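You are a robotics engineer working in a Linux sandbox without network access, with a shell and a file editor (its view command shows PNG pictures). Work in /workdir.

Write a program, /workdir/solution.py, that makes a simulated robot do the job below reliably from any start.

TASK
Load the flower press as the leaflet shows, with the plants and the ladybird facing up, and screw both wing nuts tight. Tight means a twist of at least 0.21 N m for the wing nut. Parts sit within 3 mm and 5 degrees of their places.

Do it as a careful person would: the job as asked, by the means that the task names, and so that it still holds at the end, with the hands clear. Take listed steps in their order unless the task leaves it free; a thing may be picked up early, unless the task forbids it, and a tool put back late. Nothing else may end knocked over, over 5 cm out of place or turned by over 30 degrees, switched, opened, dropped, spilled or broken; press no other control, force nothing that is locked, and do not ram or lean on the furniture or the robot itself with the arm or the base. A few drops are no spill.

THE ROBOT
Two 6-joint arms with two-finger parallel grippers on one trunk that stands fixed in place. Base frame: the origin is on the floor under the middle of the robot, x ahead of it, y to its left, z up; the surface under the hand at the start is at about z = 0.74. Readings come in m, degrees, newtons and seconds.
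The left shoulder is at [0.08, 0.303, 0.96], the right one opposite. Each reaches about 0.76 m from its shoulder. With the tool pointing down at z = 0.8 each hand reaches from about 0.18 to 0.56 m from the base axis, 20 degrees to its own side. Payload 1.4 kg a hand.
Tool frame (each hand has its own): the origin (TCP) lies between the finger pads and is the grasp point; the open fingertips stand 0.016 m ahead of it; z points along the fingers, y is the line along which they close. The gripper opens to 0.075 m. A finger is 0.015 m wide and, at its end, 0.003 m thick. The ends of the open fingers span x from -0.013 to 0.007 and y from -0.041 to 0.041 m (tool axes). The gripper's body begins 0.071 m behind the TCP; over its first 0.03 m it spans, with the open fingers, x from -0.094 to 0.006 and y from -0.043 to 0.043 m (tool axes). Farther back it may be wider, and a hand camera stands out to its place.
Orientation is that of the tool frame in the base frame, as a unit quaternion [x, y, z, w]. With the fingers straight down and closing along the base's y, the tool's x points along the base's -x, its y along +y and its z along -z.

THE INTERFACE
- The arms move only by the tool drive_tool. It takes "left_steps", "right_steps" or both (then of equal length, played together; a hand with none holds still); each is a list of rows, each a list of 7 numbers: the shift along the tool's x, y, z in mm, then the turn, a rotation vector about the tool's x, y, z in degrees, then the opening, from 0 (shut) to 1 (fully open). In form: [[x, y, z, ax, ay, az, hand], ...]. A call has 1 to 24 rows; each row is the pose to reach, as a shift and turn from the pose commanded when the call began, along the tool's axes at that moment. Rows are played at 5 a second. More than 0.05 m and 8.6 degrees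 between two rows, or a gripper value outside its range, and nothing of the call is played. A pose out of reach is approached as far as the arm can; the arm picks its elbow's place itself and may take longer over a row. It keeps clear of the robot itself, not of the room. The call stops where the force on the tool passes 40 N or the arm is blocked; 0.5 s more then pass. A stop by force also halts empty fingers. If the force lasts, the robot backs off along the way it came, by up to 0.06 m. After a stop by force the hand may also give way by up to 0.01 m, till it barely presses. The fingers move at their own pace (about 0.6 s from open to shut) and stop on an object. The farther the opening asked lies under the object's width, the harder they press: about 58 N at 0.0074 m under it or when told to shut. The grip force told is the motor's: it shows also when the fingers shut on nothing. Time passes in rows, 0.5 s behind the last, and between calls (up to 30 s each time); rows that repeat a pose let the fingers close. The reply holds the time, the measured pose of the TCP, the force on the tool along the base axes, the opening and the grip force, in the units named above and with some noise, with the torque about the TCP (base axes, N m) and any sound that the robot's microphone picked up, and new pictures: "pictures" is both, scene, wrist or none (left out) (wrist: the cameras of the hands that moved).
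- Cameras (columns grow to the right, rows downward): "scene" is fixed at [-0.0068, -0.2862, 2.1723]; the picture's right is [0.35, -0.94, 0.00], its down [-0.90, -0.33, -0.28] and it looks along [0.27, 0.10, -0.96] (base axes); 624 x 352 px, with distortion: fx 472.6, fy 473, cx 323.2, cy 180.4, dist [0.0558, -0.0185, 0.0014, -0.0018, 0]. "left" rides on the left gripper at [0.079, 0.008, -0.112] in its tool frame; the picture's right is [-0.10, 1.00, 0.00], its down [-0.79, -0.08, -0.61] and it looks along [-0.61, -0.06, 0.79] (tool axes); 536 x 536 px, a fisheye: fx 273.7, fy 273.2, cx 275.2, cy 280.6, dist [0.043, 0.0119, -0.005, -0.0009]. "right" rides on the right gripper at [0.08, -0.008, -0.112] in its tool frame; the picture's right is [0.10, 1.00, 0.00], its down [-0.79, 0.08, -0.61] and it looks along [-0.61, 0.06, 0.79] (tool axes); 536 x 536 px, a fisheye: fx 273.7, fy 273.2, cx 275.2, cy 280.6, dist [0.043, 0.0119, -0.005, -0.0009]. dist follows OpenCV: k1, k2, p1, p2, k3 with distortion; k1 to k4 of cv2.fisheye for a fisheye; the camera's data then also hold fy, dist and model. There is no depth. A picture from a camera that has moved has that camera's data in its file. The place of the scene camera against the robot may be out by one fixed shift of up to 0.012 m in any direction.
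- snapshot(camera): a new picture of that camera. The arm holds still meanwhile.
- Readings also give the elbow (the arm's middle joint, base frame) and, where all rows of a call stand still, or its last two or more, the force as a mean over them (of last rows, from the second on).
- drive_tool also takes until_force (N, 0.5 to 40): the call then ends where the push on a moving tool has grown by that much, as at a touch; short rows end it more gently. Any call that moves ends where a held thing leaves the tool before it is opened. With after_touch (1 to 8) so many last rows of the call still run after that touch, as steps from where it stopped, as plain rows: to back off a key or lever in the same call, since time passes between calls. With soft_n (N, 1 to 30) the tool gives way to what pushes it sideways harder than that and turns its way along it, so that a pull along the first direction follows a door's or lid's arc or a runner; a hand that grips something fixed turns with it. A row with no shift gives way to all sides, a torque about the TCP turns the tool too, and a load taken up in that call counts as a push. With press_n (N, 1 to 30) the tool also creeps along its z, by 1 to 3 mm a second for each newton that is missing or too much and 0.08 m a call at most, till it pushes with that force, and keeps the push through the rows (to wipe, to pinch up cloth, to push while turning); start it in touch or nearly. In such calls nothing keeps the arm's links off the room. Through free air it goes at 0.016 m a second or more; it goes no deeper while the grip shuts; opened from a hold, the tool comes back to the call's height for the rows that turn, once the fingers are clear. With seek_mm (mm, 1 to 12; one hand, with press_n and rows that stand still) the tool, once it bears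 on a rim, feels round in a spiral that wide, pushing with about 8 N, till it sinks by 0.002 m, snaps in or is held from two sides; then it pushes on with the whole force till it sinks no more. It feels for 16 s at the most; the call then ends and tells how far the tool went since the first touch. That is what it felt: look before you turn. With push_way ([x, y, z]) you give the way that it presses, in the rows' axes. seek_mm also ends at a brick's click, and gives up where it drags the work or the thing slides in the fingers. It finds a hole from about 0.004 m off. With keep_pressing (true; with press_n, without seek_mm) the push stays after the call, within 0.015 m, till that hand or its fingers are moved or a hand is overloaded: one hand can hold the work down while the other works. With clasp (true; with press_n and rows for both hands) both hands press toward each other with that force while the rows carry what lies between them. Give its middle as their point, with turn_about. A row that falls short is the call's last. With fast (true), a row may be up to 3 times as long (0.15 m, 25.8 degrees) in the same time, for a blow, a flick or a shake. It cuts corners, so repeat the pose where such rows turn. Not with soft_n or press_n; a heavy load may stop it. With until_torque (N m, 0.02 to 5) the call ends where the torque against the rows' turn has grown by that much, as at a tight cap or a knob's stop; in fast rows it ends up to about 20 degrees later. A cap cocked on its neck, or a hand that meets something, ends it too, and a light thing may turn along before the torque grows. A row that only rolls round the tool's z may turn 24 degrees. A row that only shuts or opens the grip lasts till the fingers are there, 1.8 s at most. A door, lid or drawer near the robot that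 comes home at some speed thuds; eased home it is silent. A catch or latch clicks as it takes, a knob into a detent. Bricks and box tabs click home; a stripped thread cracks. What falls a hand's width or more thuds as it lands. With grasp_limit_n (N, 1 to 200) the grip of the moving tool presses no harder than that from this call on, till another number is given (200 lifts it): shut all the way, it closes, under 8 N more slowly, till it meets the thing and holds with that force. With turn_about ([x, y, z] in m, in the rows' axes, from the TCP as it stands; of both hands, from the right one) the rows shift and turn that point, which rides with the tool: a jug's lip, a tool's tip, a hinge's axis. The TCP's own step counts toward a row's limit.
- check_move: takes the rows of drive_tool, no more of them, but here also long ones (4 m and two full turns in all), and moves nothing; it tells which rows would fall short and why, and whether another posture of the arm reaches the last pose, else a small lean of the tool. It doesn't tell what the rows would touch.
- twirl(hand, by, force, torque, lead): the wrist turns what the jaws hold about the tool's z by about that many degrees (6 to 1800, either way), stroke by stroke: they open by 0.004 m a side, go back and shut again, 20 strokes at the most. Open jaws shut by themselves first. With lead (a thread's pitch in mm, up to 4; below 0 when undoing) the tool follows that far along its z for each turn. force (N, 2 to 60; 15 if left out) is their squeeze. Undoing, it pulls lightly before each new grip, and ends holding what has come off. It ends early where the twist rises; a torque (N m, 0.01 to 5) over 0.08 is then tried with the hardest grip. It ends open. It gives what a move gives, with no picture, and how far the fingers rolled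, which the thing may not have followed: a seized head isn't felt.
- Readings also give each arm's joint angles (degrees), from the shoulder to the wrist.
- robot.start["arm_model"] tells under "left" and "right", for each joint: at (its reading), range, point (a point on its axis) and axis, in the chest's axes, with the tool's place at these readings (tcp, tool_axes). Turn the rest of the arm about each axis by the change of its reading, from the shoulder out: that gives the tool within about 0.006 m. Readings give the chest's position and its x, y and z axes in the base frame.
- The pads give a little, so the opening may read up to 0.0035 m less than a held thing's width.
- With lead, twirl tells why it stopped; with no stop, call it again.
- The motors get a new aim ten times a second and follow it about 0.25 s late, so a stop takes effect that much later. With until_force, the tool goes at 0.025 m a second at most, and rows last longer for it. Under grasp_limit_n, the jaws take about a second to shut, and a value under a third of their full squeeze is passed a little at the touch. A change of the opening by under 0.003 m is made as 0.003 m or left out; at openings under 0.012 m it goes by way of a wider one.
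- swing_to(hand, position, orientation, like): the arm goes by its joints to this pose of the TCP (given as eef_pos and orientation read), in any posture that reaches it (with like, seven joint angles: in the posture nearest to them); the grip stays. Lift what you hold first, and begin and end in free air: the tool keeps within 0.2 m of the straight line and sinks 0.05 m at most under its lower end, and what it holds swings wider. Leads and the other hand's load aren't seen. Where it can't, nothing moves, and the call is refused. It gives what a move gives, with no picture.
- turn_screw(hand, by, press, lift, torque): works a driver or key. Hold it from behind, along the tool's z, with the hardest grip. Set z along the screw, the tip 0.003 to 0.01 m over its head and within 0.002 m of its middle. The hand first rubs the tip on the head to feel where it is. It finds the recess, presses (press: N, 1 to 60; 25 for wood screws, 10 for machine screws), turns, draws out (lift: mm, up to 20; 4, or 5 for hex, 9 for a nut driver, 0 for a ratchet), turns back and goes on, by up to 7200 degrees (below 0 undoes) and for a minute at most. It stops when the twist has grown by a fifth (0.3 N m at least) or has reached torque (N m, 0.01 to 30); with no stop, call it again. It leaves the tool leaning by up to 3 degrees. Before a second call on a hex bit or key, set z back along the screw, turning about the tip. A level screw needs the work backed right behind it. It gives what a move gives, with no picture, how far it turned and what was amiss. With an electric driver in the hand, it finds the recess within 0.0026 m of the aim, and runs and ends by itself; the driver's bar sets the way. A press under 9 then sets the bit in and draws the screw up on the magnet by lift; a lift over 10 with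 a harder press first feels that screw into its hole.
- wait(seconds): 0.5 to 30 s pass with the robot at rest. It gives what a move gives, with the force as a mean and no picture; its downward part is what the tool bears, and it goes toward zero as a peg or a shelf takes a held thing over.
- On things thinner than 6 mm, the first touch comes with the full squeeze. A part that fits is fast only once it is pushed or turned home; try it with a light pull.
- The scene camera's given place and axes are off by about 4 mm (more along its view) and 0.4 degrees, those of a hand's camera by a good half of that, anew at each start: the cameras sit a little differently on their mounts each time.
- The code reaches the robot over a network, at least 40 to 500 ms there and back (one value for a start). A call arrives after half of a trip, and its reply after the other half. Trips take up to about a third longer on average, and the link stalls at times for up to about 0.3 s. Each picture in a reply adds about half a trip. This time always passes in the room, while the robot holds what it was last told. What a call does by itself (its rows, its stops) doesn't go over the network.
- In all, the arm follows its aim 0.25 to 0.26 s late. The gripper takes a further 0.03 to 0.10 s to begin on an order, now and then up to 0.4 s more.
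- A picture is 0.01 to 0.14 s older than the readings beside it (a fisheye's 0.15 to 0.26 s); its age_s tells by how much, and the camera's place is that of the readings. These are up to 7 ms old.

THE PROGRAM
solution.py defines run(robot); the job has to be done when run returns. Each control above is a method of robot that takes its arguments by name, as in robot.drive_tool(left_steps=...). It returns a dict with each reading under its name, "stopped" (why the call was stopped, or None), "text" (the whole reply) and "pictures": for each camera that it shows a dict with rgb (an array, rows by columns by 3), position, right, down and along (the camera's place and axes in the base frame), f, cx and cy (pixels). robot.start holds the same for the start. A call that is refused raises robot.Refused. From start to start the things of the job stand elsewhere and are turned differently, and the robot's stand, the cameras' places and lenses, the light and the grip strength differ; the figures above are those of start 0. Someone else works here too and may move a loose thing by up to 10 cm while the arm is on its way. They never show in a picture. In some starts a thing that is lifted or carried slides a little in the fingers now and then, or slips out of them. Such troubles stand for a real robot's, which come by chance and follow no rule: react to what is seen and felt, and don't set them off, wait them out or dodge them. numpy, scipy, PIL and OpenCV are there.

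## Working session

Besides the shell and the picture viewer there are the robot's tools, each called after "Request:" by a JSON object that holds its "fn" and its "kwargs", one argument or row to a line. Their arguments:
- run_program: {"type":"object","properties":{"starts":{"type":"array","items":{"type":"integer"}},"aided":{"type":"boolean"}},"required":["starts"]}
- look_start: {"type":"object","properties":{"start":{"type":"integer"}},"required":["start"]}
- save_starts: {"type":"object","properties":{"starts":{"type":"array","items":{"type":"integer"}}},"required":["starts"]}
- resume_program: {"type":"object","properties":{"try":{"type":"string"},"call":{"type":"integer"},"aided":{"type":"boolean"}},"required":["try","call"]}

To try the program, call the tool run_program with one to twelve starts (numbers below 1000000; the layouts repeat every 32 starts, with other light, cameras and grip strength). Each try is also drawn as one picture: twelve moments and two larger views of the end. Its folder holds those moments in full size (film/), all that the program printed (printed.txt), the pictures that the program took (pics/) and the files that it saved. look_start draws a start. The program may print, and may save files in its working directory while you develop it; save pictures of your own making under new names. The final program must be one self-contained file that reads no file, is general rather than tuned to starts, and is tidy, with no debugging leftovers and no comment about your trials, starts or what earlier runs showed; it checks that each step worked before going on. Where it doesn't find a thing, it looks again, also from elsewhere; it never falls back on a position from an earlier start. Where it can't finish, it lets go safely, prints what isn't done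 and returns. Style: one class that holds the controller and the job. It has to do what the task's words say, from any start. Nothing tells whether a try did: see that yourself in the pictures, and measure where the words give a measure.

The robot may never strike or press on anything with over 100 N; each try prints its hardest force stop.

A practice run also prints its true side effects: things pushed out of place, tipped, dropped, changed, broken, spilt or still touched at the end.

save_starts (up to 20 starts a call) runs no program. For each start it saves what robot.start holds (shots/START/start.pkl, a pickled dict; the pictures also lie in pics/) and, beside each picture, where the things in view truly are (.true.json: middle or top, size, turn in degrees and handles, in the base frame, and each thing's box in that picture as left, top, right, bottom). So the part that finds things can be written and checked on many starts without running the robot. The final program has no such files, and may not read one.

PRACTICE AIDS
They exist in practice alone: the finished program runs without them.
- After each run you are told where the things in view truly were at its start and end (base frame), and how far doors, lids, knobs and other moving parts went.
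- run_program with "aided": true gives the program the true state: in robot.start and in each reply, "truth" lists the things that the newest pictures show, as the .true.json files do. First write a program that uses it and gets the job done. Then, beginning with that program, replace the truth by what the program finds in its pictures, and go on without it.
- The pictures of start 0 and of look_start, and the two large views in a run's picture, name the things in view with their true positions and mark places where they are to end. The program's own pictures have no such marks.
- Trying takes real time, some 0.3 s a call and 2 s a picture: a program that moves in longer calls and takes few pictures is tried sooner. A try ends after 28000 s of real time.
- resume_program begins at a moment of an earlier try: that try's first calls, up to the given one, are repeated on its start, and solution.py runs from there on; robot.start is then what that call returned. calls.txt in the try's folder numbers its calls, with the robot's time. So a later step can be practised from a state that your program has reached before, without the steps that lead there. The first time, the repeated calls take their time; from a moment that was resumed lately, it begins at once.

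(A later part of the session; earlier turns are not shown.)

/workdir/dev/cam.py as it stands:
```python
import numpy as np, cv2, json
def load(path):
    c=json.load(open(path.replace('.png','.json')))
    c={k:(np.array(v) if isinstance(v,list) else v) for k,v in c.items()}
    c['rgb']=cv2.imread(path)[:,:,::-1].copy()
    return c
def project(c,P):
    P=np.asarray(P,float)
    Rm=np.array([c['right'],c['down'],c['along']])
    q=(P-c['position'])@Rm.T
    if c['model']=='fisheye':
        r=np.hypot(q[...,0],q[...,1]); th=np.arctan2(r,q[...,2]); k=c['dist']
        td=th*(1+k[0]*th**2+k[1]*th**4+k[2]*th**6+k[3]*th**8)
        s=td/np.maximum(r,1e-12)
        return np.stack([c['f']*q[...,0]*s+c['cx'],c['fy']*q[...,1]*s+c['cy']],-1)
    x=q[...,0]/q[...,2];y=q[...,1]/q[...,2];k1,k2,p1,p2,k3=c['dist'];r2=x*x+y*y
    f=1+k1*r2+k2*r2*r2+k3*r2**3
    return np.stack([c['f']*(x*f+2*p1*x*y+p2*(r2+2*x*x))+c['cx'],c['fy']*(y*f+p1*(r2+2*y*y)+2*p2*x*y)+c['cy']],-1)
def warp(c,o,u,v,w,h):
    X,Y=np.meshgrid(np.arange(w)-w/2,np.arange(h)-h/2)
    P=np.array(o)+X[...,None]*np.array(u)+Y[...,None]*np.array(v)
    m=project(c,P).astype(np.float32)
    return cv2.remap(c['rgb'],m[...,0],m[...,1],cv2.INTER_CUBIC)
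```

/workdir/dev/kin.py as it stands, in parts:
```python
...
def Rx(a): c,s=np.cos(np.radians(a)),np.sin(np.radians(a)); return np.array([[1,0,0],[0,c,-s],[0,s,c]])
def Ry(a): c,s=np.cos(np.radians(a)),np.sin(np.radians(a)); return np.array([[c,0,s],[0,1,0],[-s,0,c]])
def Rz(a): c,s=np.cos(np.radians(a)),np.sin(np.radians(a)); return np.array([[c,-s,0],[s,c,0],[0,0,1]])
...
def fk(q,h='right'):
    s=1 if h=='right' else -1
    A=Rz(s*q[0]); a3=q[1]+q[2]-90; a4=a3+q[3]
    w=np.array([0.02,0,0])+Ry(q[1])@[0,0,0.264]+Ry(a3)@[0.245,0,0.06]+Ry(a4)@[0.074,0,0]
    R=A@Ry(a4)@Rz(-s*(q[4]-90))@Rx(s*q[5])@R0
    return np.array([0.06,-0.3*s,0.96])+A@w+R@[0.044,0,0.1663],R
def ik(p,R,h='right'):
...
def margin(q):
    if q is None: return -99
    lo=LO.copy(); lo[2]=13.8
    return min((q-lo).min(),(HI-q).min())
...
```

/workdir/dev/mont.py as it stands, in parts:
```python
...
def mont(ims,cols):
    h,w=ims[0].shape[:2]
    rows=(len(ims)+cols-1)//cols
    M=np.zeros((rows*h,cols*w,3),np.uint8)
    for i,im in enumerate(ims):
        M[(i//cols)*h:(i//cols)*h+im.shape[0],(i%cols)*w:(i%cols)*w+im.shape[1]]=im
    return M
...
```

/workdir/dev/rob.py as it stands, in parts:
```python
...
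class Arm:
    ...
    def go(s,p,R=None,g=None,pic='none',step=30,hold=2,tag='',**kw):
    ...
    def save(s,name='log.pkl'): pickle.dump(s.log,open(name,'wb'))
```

View /workdir/view/a.jpg

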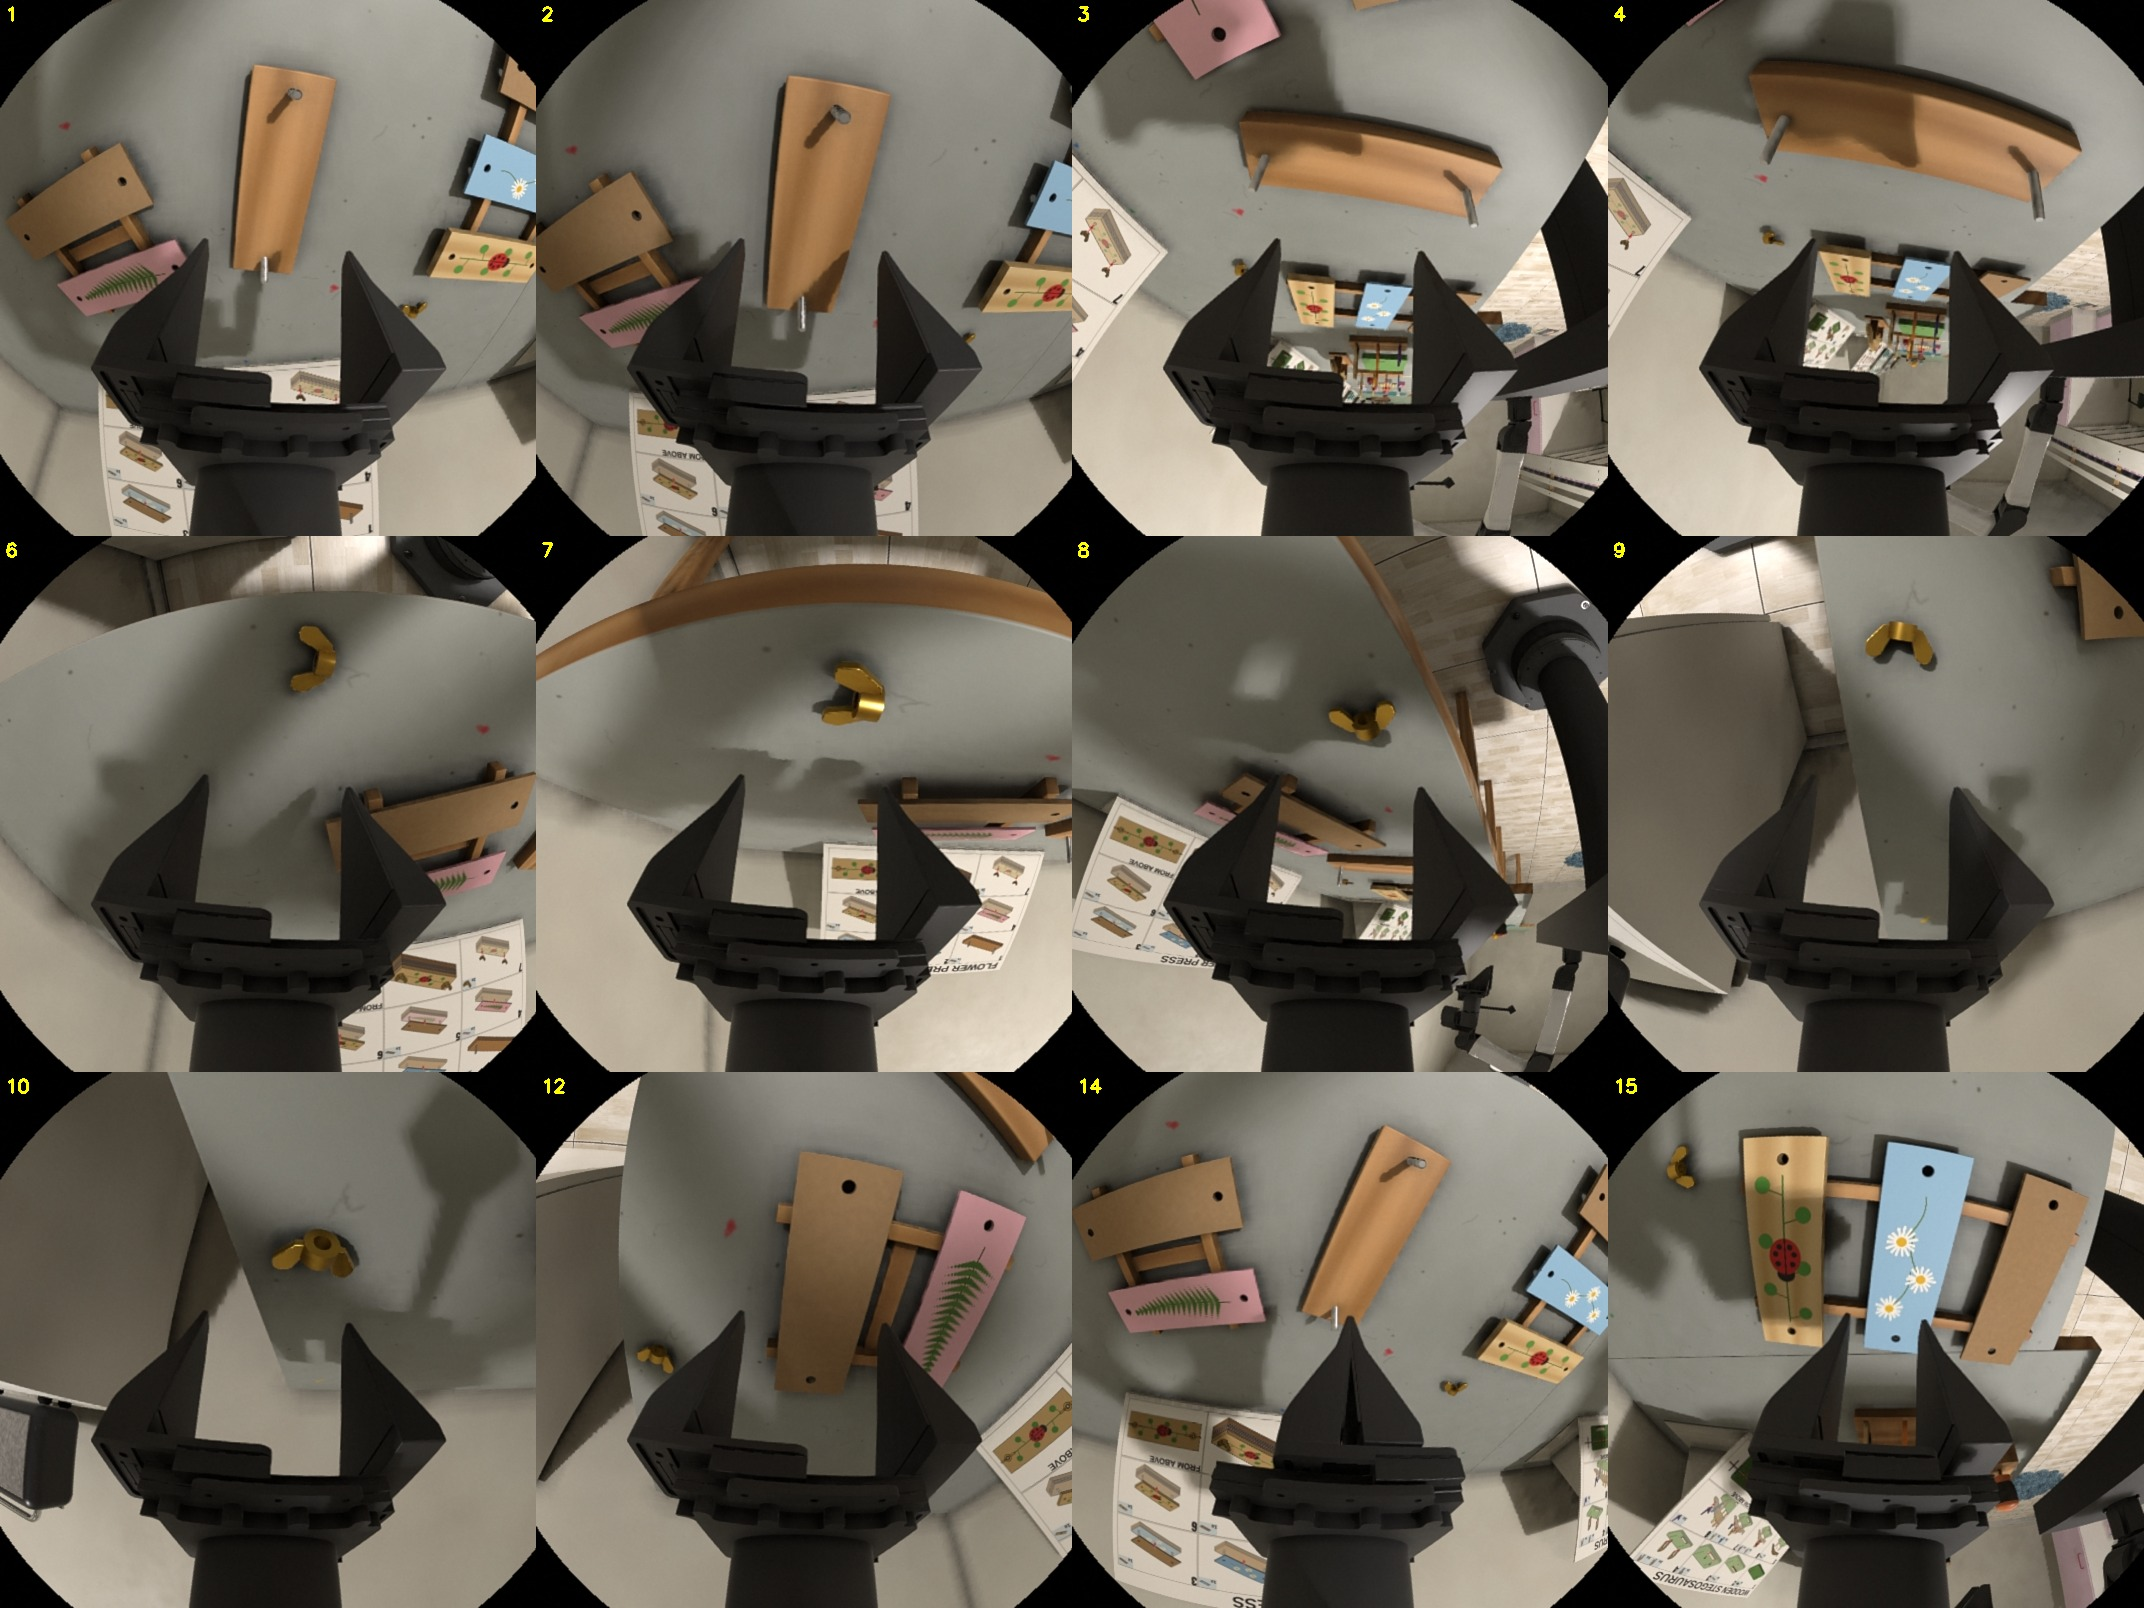

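```bash
cd /workdir; cat > dev/z1.py <<'E'
import sys,pickle;sys.path.insert(0,'dev')
from cam import *;from mont import mont
L=[l for l in pickle.load(open('runs/005_start0/log.pkl','rb')) if l['r'].get('pictures')]
ims=[]
for i,(u,v) in [(6,(315,123)),(7,(318,157)),(8,(290,183)),(9,(293,107)),(10,(313,180)),(4,(430,195)),(2,(302,115)),(12,(312,115))]:
    im=L[i]['r']['pictures']['right']['rgb'][v-48:v+48,u-48:u+48,::-1]
    ims.append(cv2.resize(im,None,fx=4.5,fy=4.5,interpolation=cv2.INTER_CUBIC))
cv2.imwrite('view/a.jpg',mont(ims,4),[1,92])
E
python3 dev/z1.py
```

```text
(no output)
```

View /workdir/view/a.jpg

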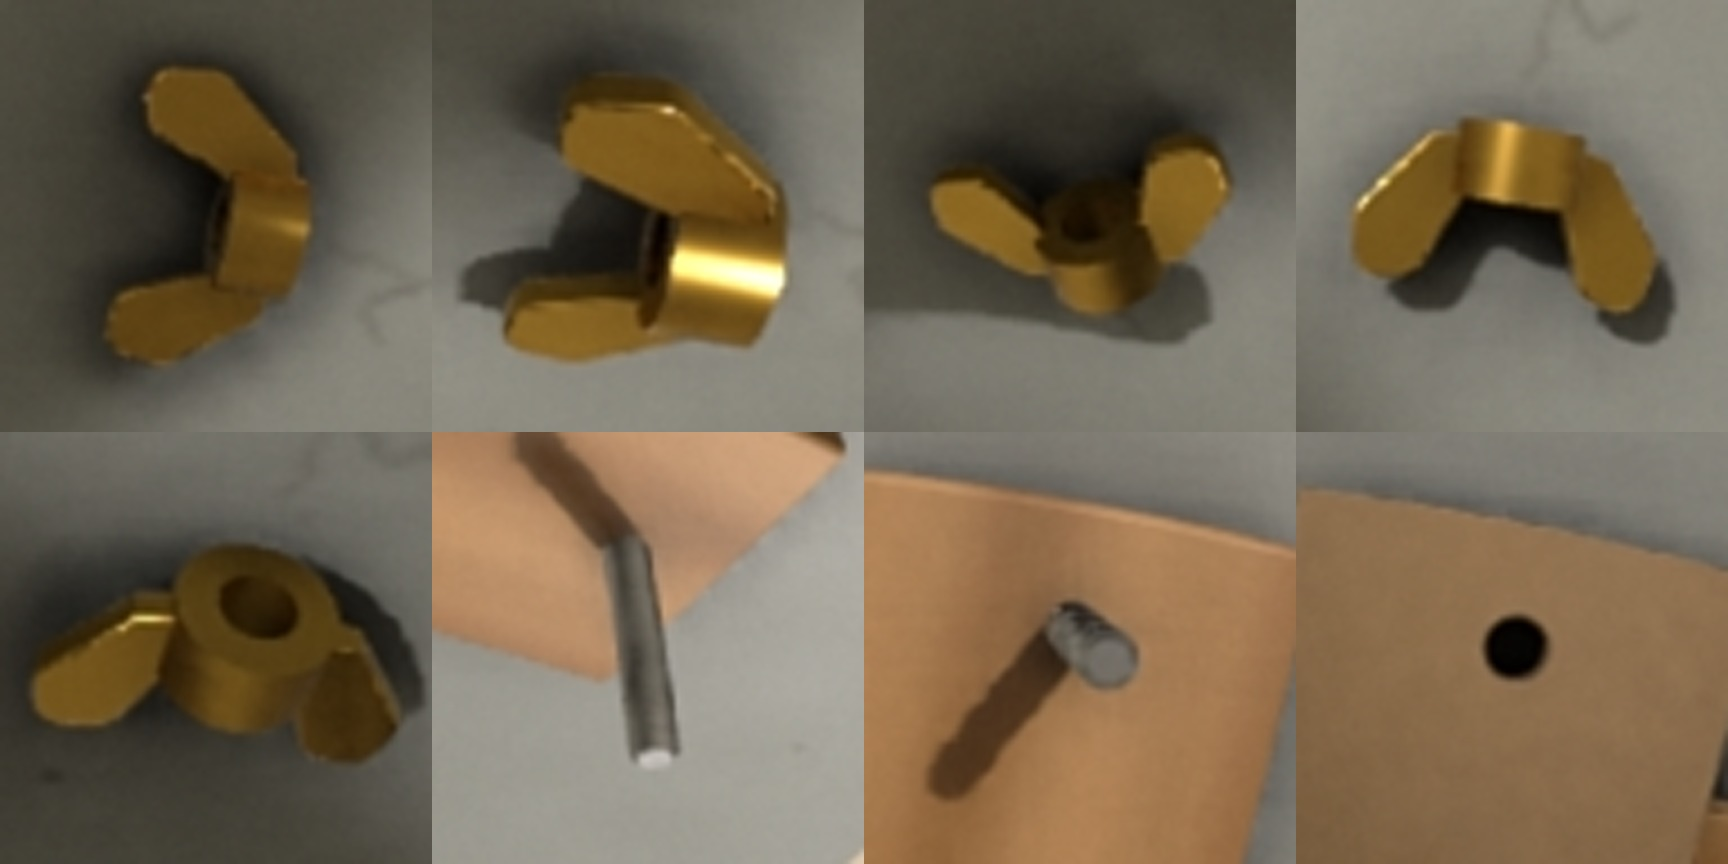

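```bash
cd /workdir; cat > dev/fit0.py <<'E'
import sys,pickle;sys.path.insert(0,'dev')
from cam import *;from mont import mont
from kin import *
from scipy.optimize import least_squares
np.set_printoptions(precision=2,suppress=True,linewidth=170)
def proj(c,q):
    r=np.hypot(q[...,0],q[...,1]); th=np.arctan2(r,q[...,2]); k=c['dist']
    td=th*(1+k[0]*th**2+k[1]*th**4+k[2]*th**6+k[3]*th**8); s=td/np.maximum(r,1e-12)
    return np.stack([c['f']*q[...,0]*s+c['cx'],c['fy']*q[...,1]*s+c['cy']],-1)
def seg(a,b,n): 
    a=np.array(a,float);b=np.array(b,float);t=(np.arange(n)+.5)/n
    return a+t[:,None]*(b-a),np.tile((b-a)/np.linalg.norm(b-a),(n,1))
def boxsil(L,W,z0,z1,eye):
    C=np.array([[L/2,-W/2],[L/2,W/2],[-L/2,W/2],[-L/2,-W/2]]);out=[]
    for i in range(4):
        a,b=C[i],C[(i+1)%4];d=b-a;nrm=np.array([d[1],-d[0]])
        z=z0 if (eye[:2]-a)@nrm>0 else z1
        out.append(seg([*a,z],[*b,z],int(np.linalg.norm(d)/0.004)))
    return out
def circle(x,r,z,n=16):
    t=np.arange(n)*2*np.pi/n
    return np.c_[x+r*np.cos(t),r*np.sin(t),np.full(n,z)],np.c_[np.sin(t),-np.cos(t),0*t]
def measure(c,img,q,t,L):
    u=proj(c,q);d=proj(c,q+t*1e-4)-u;d/=np.linalg.norm(d,axis=1)[:,None];n=np.c_[-d[:,1],d[:,0]]
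    s=np.arange(-L,L+.01,.25)
    m=(u[:,None]+s[None,:,None]*n[:,None]).astype(np.float32)
    f=lambda m:cv2.remap(img,m[...,0],m[...,1],cv2.INTER_CUBIC)
    g=f(m+(.6*n[:,None]).astype(np.float32))-f(m-(.6*n[:,None]).astype(np.float32))
    g=np.linalg.norm(g,axis=2)
    k=np.clip(g.argmax(1),1,len(s)-2);i=np.arange(len(k))
    a,b,cc=g[i,k-1],g[i,k],g[i,k+1]
    off=s[k]+.25*np.clip((a-cc)/(2*(a-2*b+cc)-1e-9),-1,1)
    return u+off[:,None]*n,n,b
def grip_mask(c):
    im=c['rgb'].astype(np.float32); dark=((im.max(2)<62)&(im.max(2)-im.min(2)<12)).astype(np.uint8)
    dark=cv2.morphologyEx(dark,cv2.MORPH_OPEN,np.ones((3,3)))
    n,lab=cv2.connectedComponents(dark); return cv2.dilate((lab==lab[440,270]).astype(np.uint8),np.ones((11,11)))>0
if __name__=='__main__':
  L=[l for l in pickle.load(open('runs/005_start0/log.pkl','rb')) if l['r'].get('pictures')]
  ims=[]
  for i,ctr,yaw,z0,z1 in [(1,[.423,-.284],166,0,.012),(2,[.423,-.284],166,0,.012),(3,[.423,-.284],166,0,.012),(4,[.423,-.284],166,0,.012),(12,[.411,-.466],-79,.012,.016),(15,[.424,-.038],-100,.012,.015),(15,[.512,-.054],-100,.012,.021)]:
    c=L[i]['r']['pictures']['right'];Rc=np.array([c['right'],c['down'],c['along']])
    img=cv2.GaussianBlur(c['rgb'].astype(np.float32),(0,0),.6); ch=img/(img.sum(2,keepdims=True)+10)*300;gm=grip_mask(c)
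    R=Rc@Rz(yaw);t=Rc@(np.array([*ctr,.74])-c['position']);R0_,t0=R.copy(),t.copy()
    for it,Ls in enumerate([22,22,14,8,4,3,2,2]):
        eye=-R.T@t
        ss=boxsil(.165,.054,z0,z1,eye);P=np.vstack([s[0] for s in ss]);T=np.vstack([s[1] for s in ss])
        m,n,w=measure(c,ch if it<5 else img,P@R.T+t,T@R.T,Ls)
        ok=~gm[np.clip(m[:,1],0,535).astype(int),np.clip(m[:,0],0,535).astype(int)]
        def res(x):
            Rr=Rot.from_rotvec(x[:3]).as_matrix()@R
            return np.r_[(((proj(c,P@Rr.T+t+x[3:])-m)*n).sum(1))[ok],x[:3]*(30 if it<4 else 3)]
        s=least_squares(res,np.zeros(6),loss='cauchy',f_scale=max(.3,Ls/8),x_scale=[1,1,1,.1,.1,.1])
        R=Rot.from_rotvec(s.x[:3]).as_matrix()@R;t=t+s.x[3:]
    eye=-R.T@t;eye0=-R0_.T@t0
    print(i,'rms',np.median(abs(s.fun)),'cam shift mm',Rz(yaw)@(eye-eye0)*1000,'rot',Rz(yaw)@Rot.from_matrix(R.T@R0_).as_rotvec(degrees=True))
    X,Y=np.meshgrid(np.arange(-.095,.095,.0002),np.arange(-.033,.033,.0002))
    for z in ([z1,.045] if z0==0 and i in(2,4) else [z1]):
        mm=proj(c,np.stack([X,-Y,0*X+z],-1)@R.T+t).astype(np.float32)
        o=cv2.remap(c['rgb'],mm[...,0],mm[...,1],cv2.INTER_CUBIC)[:,:,::-1].copy()
        pt=lambda x,y:(int((x+.095)/.0002),int((y+.033)/.0002))
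        cv2.rectangle(o,pt(-.0825,-.027),pt(.0825,.027),(0,255,0),1)
        for x in (-.0635,.0635): cv2.circle(o,pt(x,0),20,(255,255,0),1)
        ims.append(o)
  cv2.imwrite('view/a.jpg',mont(ims,2),[1,92])
E
python3 dev/fit0.py
```

```text
1 rms 0.1780809904730725 cam shift mm [ -5.04 -14.41  -3.14] rot [ 2.53 -2.69  2.85]
2 rms 0.16510724742927468 cam shift mm [ -7.01 -13.16  -3.93] rot [ 2.34 -3.01  2.82]
3 rms 0.3236682779421897 cam shift mm [-1.49 32.72 16.91] rot [-9.42 -4.19  0.49]
4 rms 0.1330163940196023 cam shift mm [ 4.05 -0.2   1.26] rot [ 0.5  -4.8   2.53]
12 rms 0.13577942005180055 cam shift mm [-13.64  -8.14   0.29] rot [ 0.31 -2.93  2.71]
15 rms 0.12823718999782316 cam shift mm [ 4.8   0.51 -6.29] rot [ 2.95 -0.69  2.27]
15 rms 0.12825902466162414 cam shift mm [-23.12   5.26 -15.09] rot [ 1.24 -8.74  2.48]
```

View /workdir/view/a.jpg

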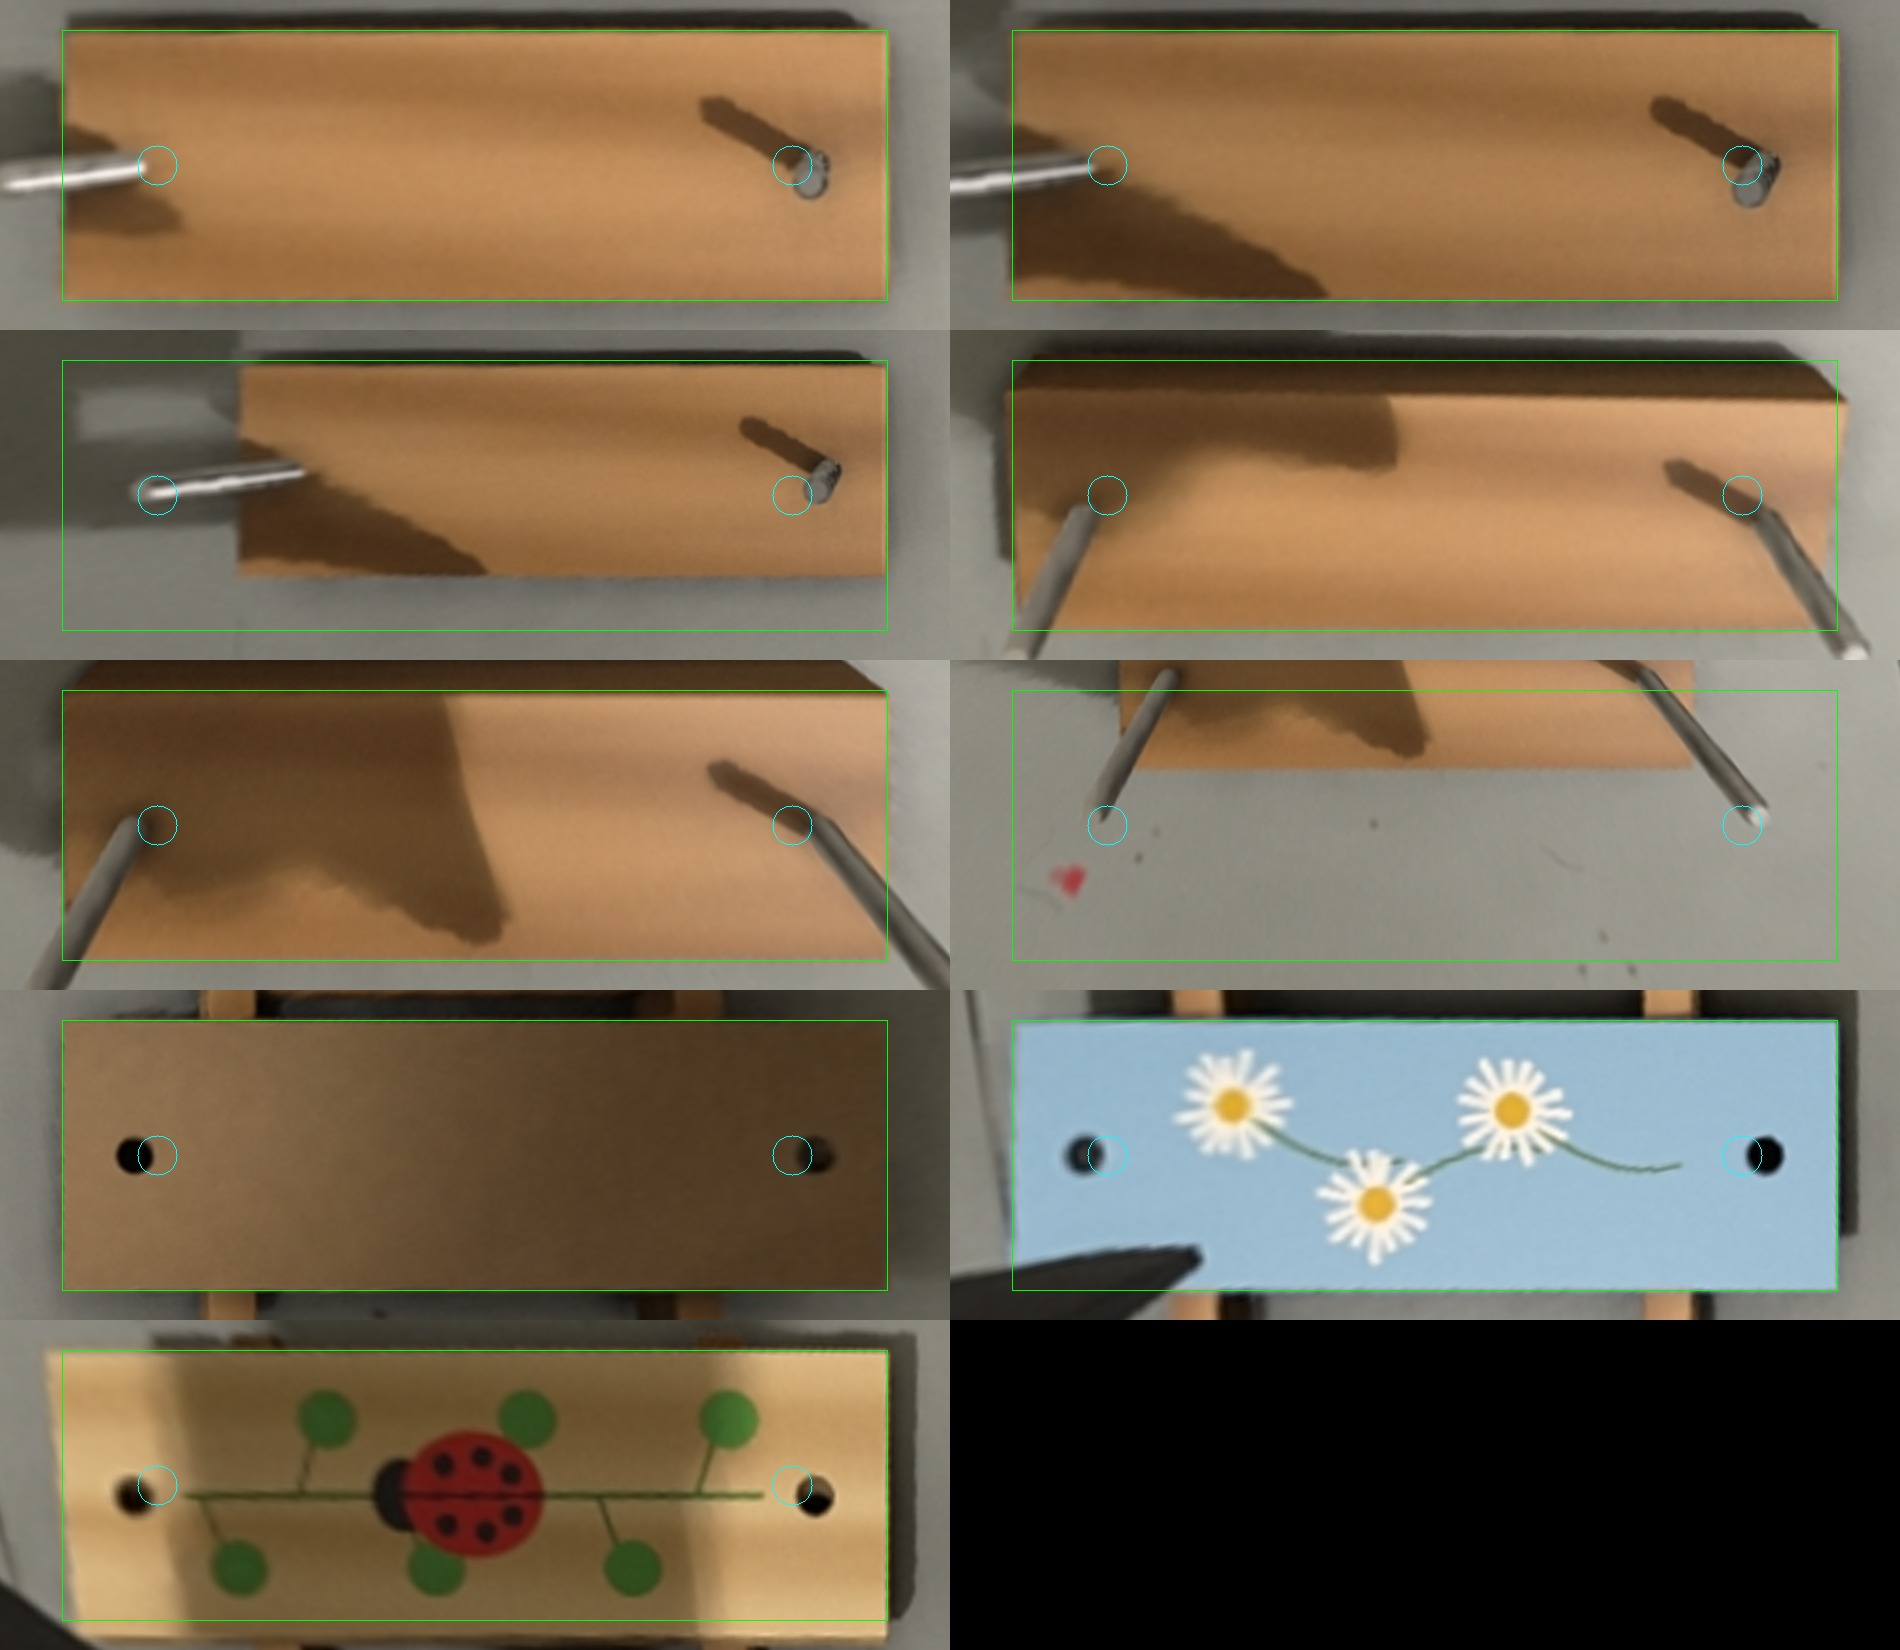

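```bash
cd /workdir; cat > solution.py <<'E'
import sys;sys.path.insert(0,'/workdir/dev')
from rob import *
def run(robot):
    a=Arm(robot)
    W='wrist'
    b=[t for t in robot.start['truth'] if t['name']=='flower press base'][0]
    c=np.array(b['centre']);yaw=(b['yaw']+90)%180-90
    rng=np.random.default_rng(1)
    def goq(q,tag,pic='none',hold=1):
        p,R=fk(q); return a.go(p,R,pic=pic,tag=tag,hold=hold)
    p0=np.array([c[0],c[1],0.84])+Rz(yaw)@[0.02,0,0]
    a.go(p0+[0,0,0.06],Rz(yaw)@D,pic=W,tag='far')
    a.go(p0,Rz(yaw)@D,pic=W,tag='far')
    q0=ik(p0,Rz(yaw)@D)
    for j in range(6):
        e=np.eye(6)[j]
        for k,d in enumerate([4,0,-4,0]):
            goq(q0+e*d,f'hyst{j}',pic=W)
    db=np.array([.6,2,1.6,1.3,1.4,1.1])
    for s in list(np.arange(0,1.6,.1))+list(np.arange(1.5,-1.6,-.15)):
        goq(q0+db*s*[1,1,-1,1,1,1],'ramp',hold=0)
    n=0
    while n<26:
        y=rng.uniform(-110,110);pt=rng.uniform(-30,15) if n%2 else 0;ro=rng.uniform(-20,20) if n%2 else 0
        R=Rz(y)@Ry(pt)@Rx(ro)@D
        p=np.array([c[0],c[1],rng.uniform(.85,.93)])+Rz(y)@[rng.uniform(0,.05),rng.uniform(-.08,.08),0]
        if margin(ik(p,R))<8 or ik(p,R)[2]<30: continue
        a.go(p,R,pic=W,tag='rand');n+=1
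    a.save()
E
```

```text
(no output)
```

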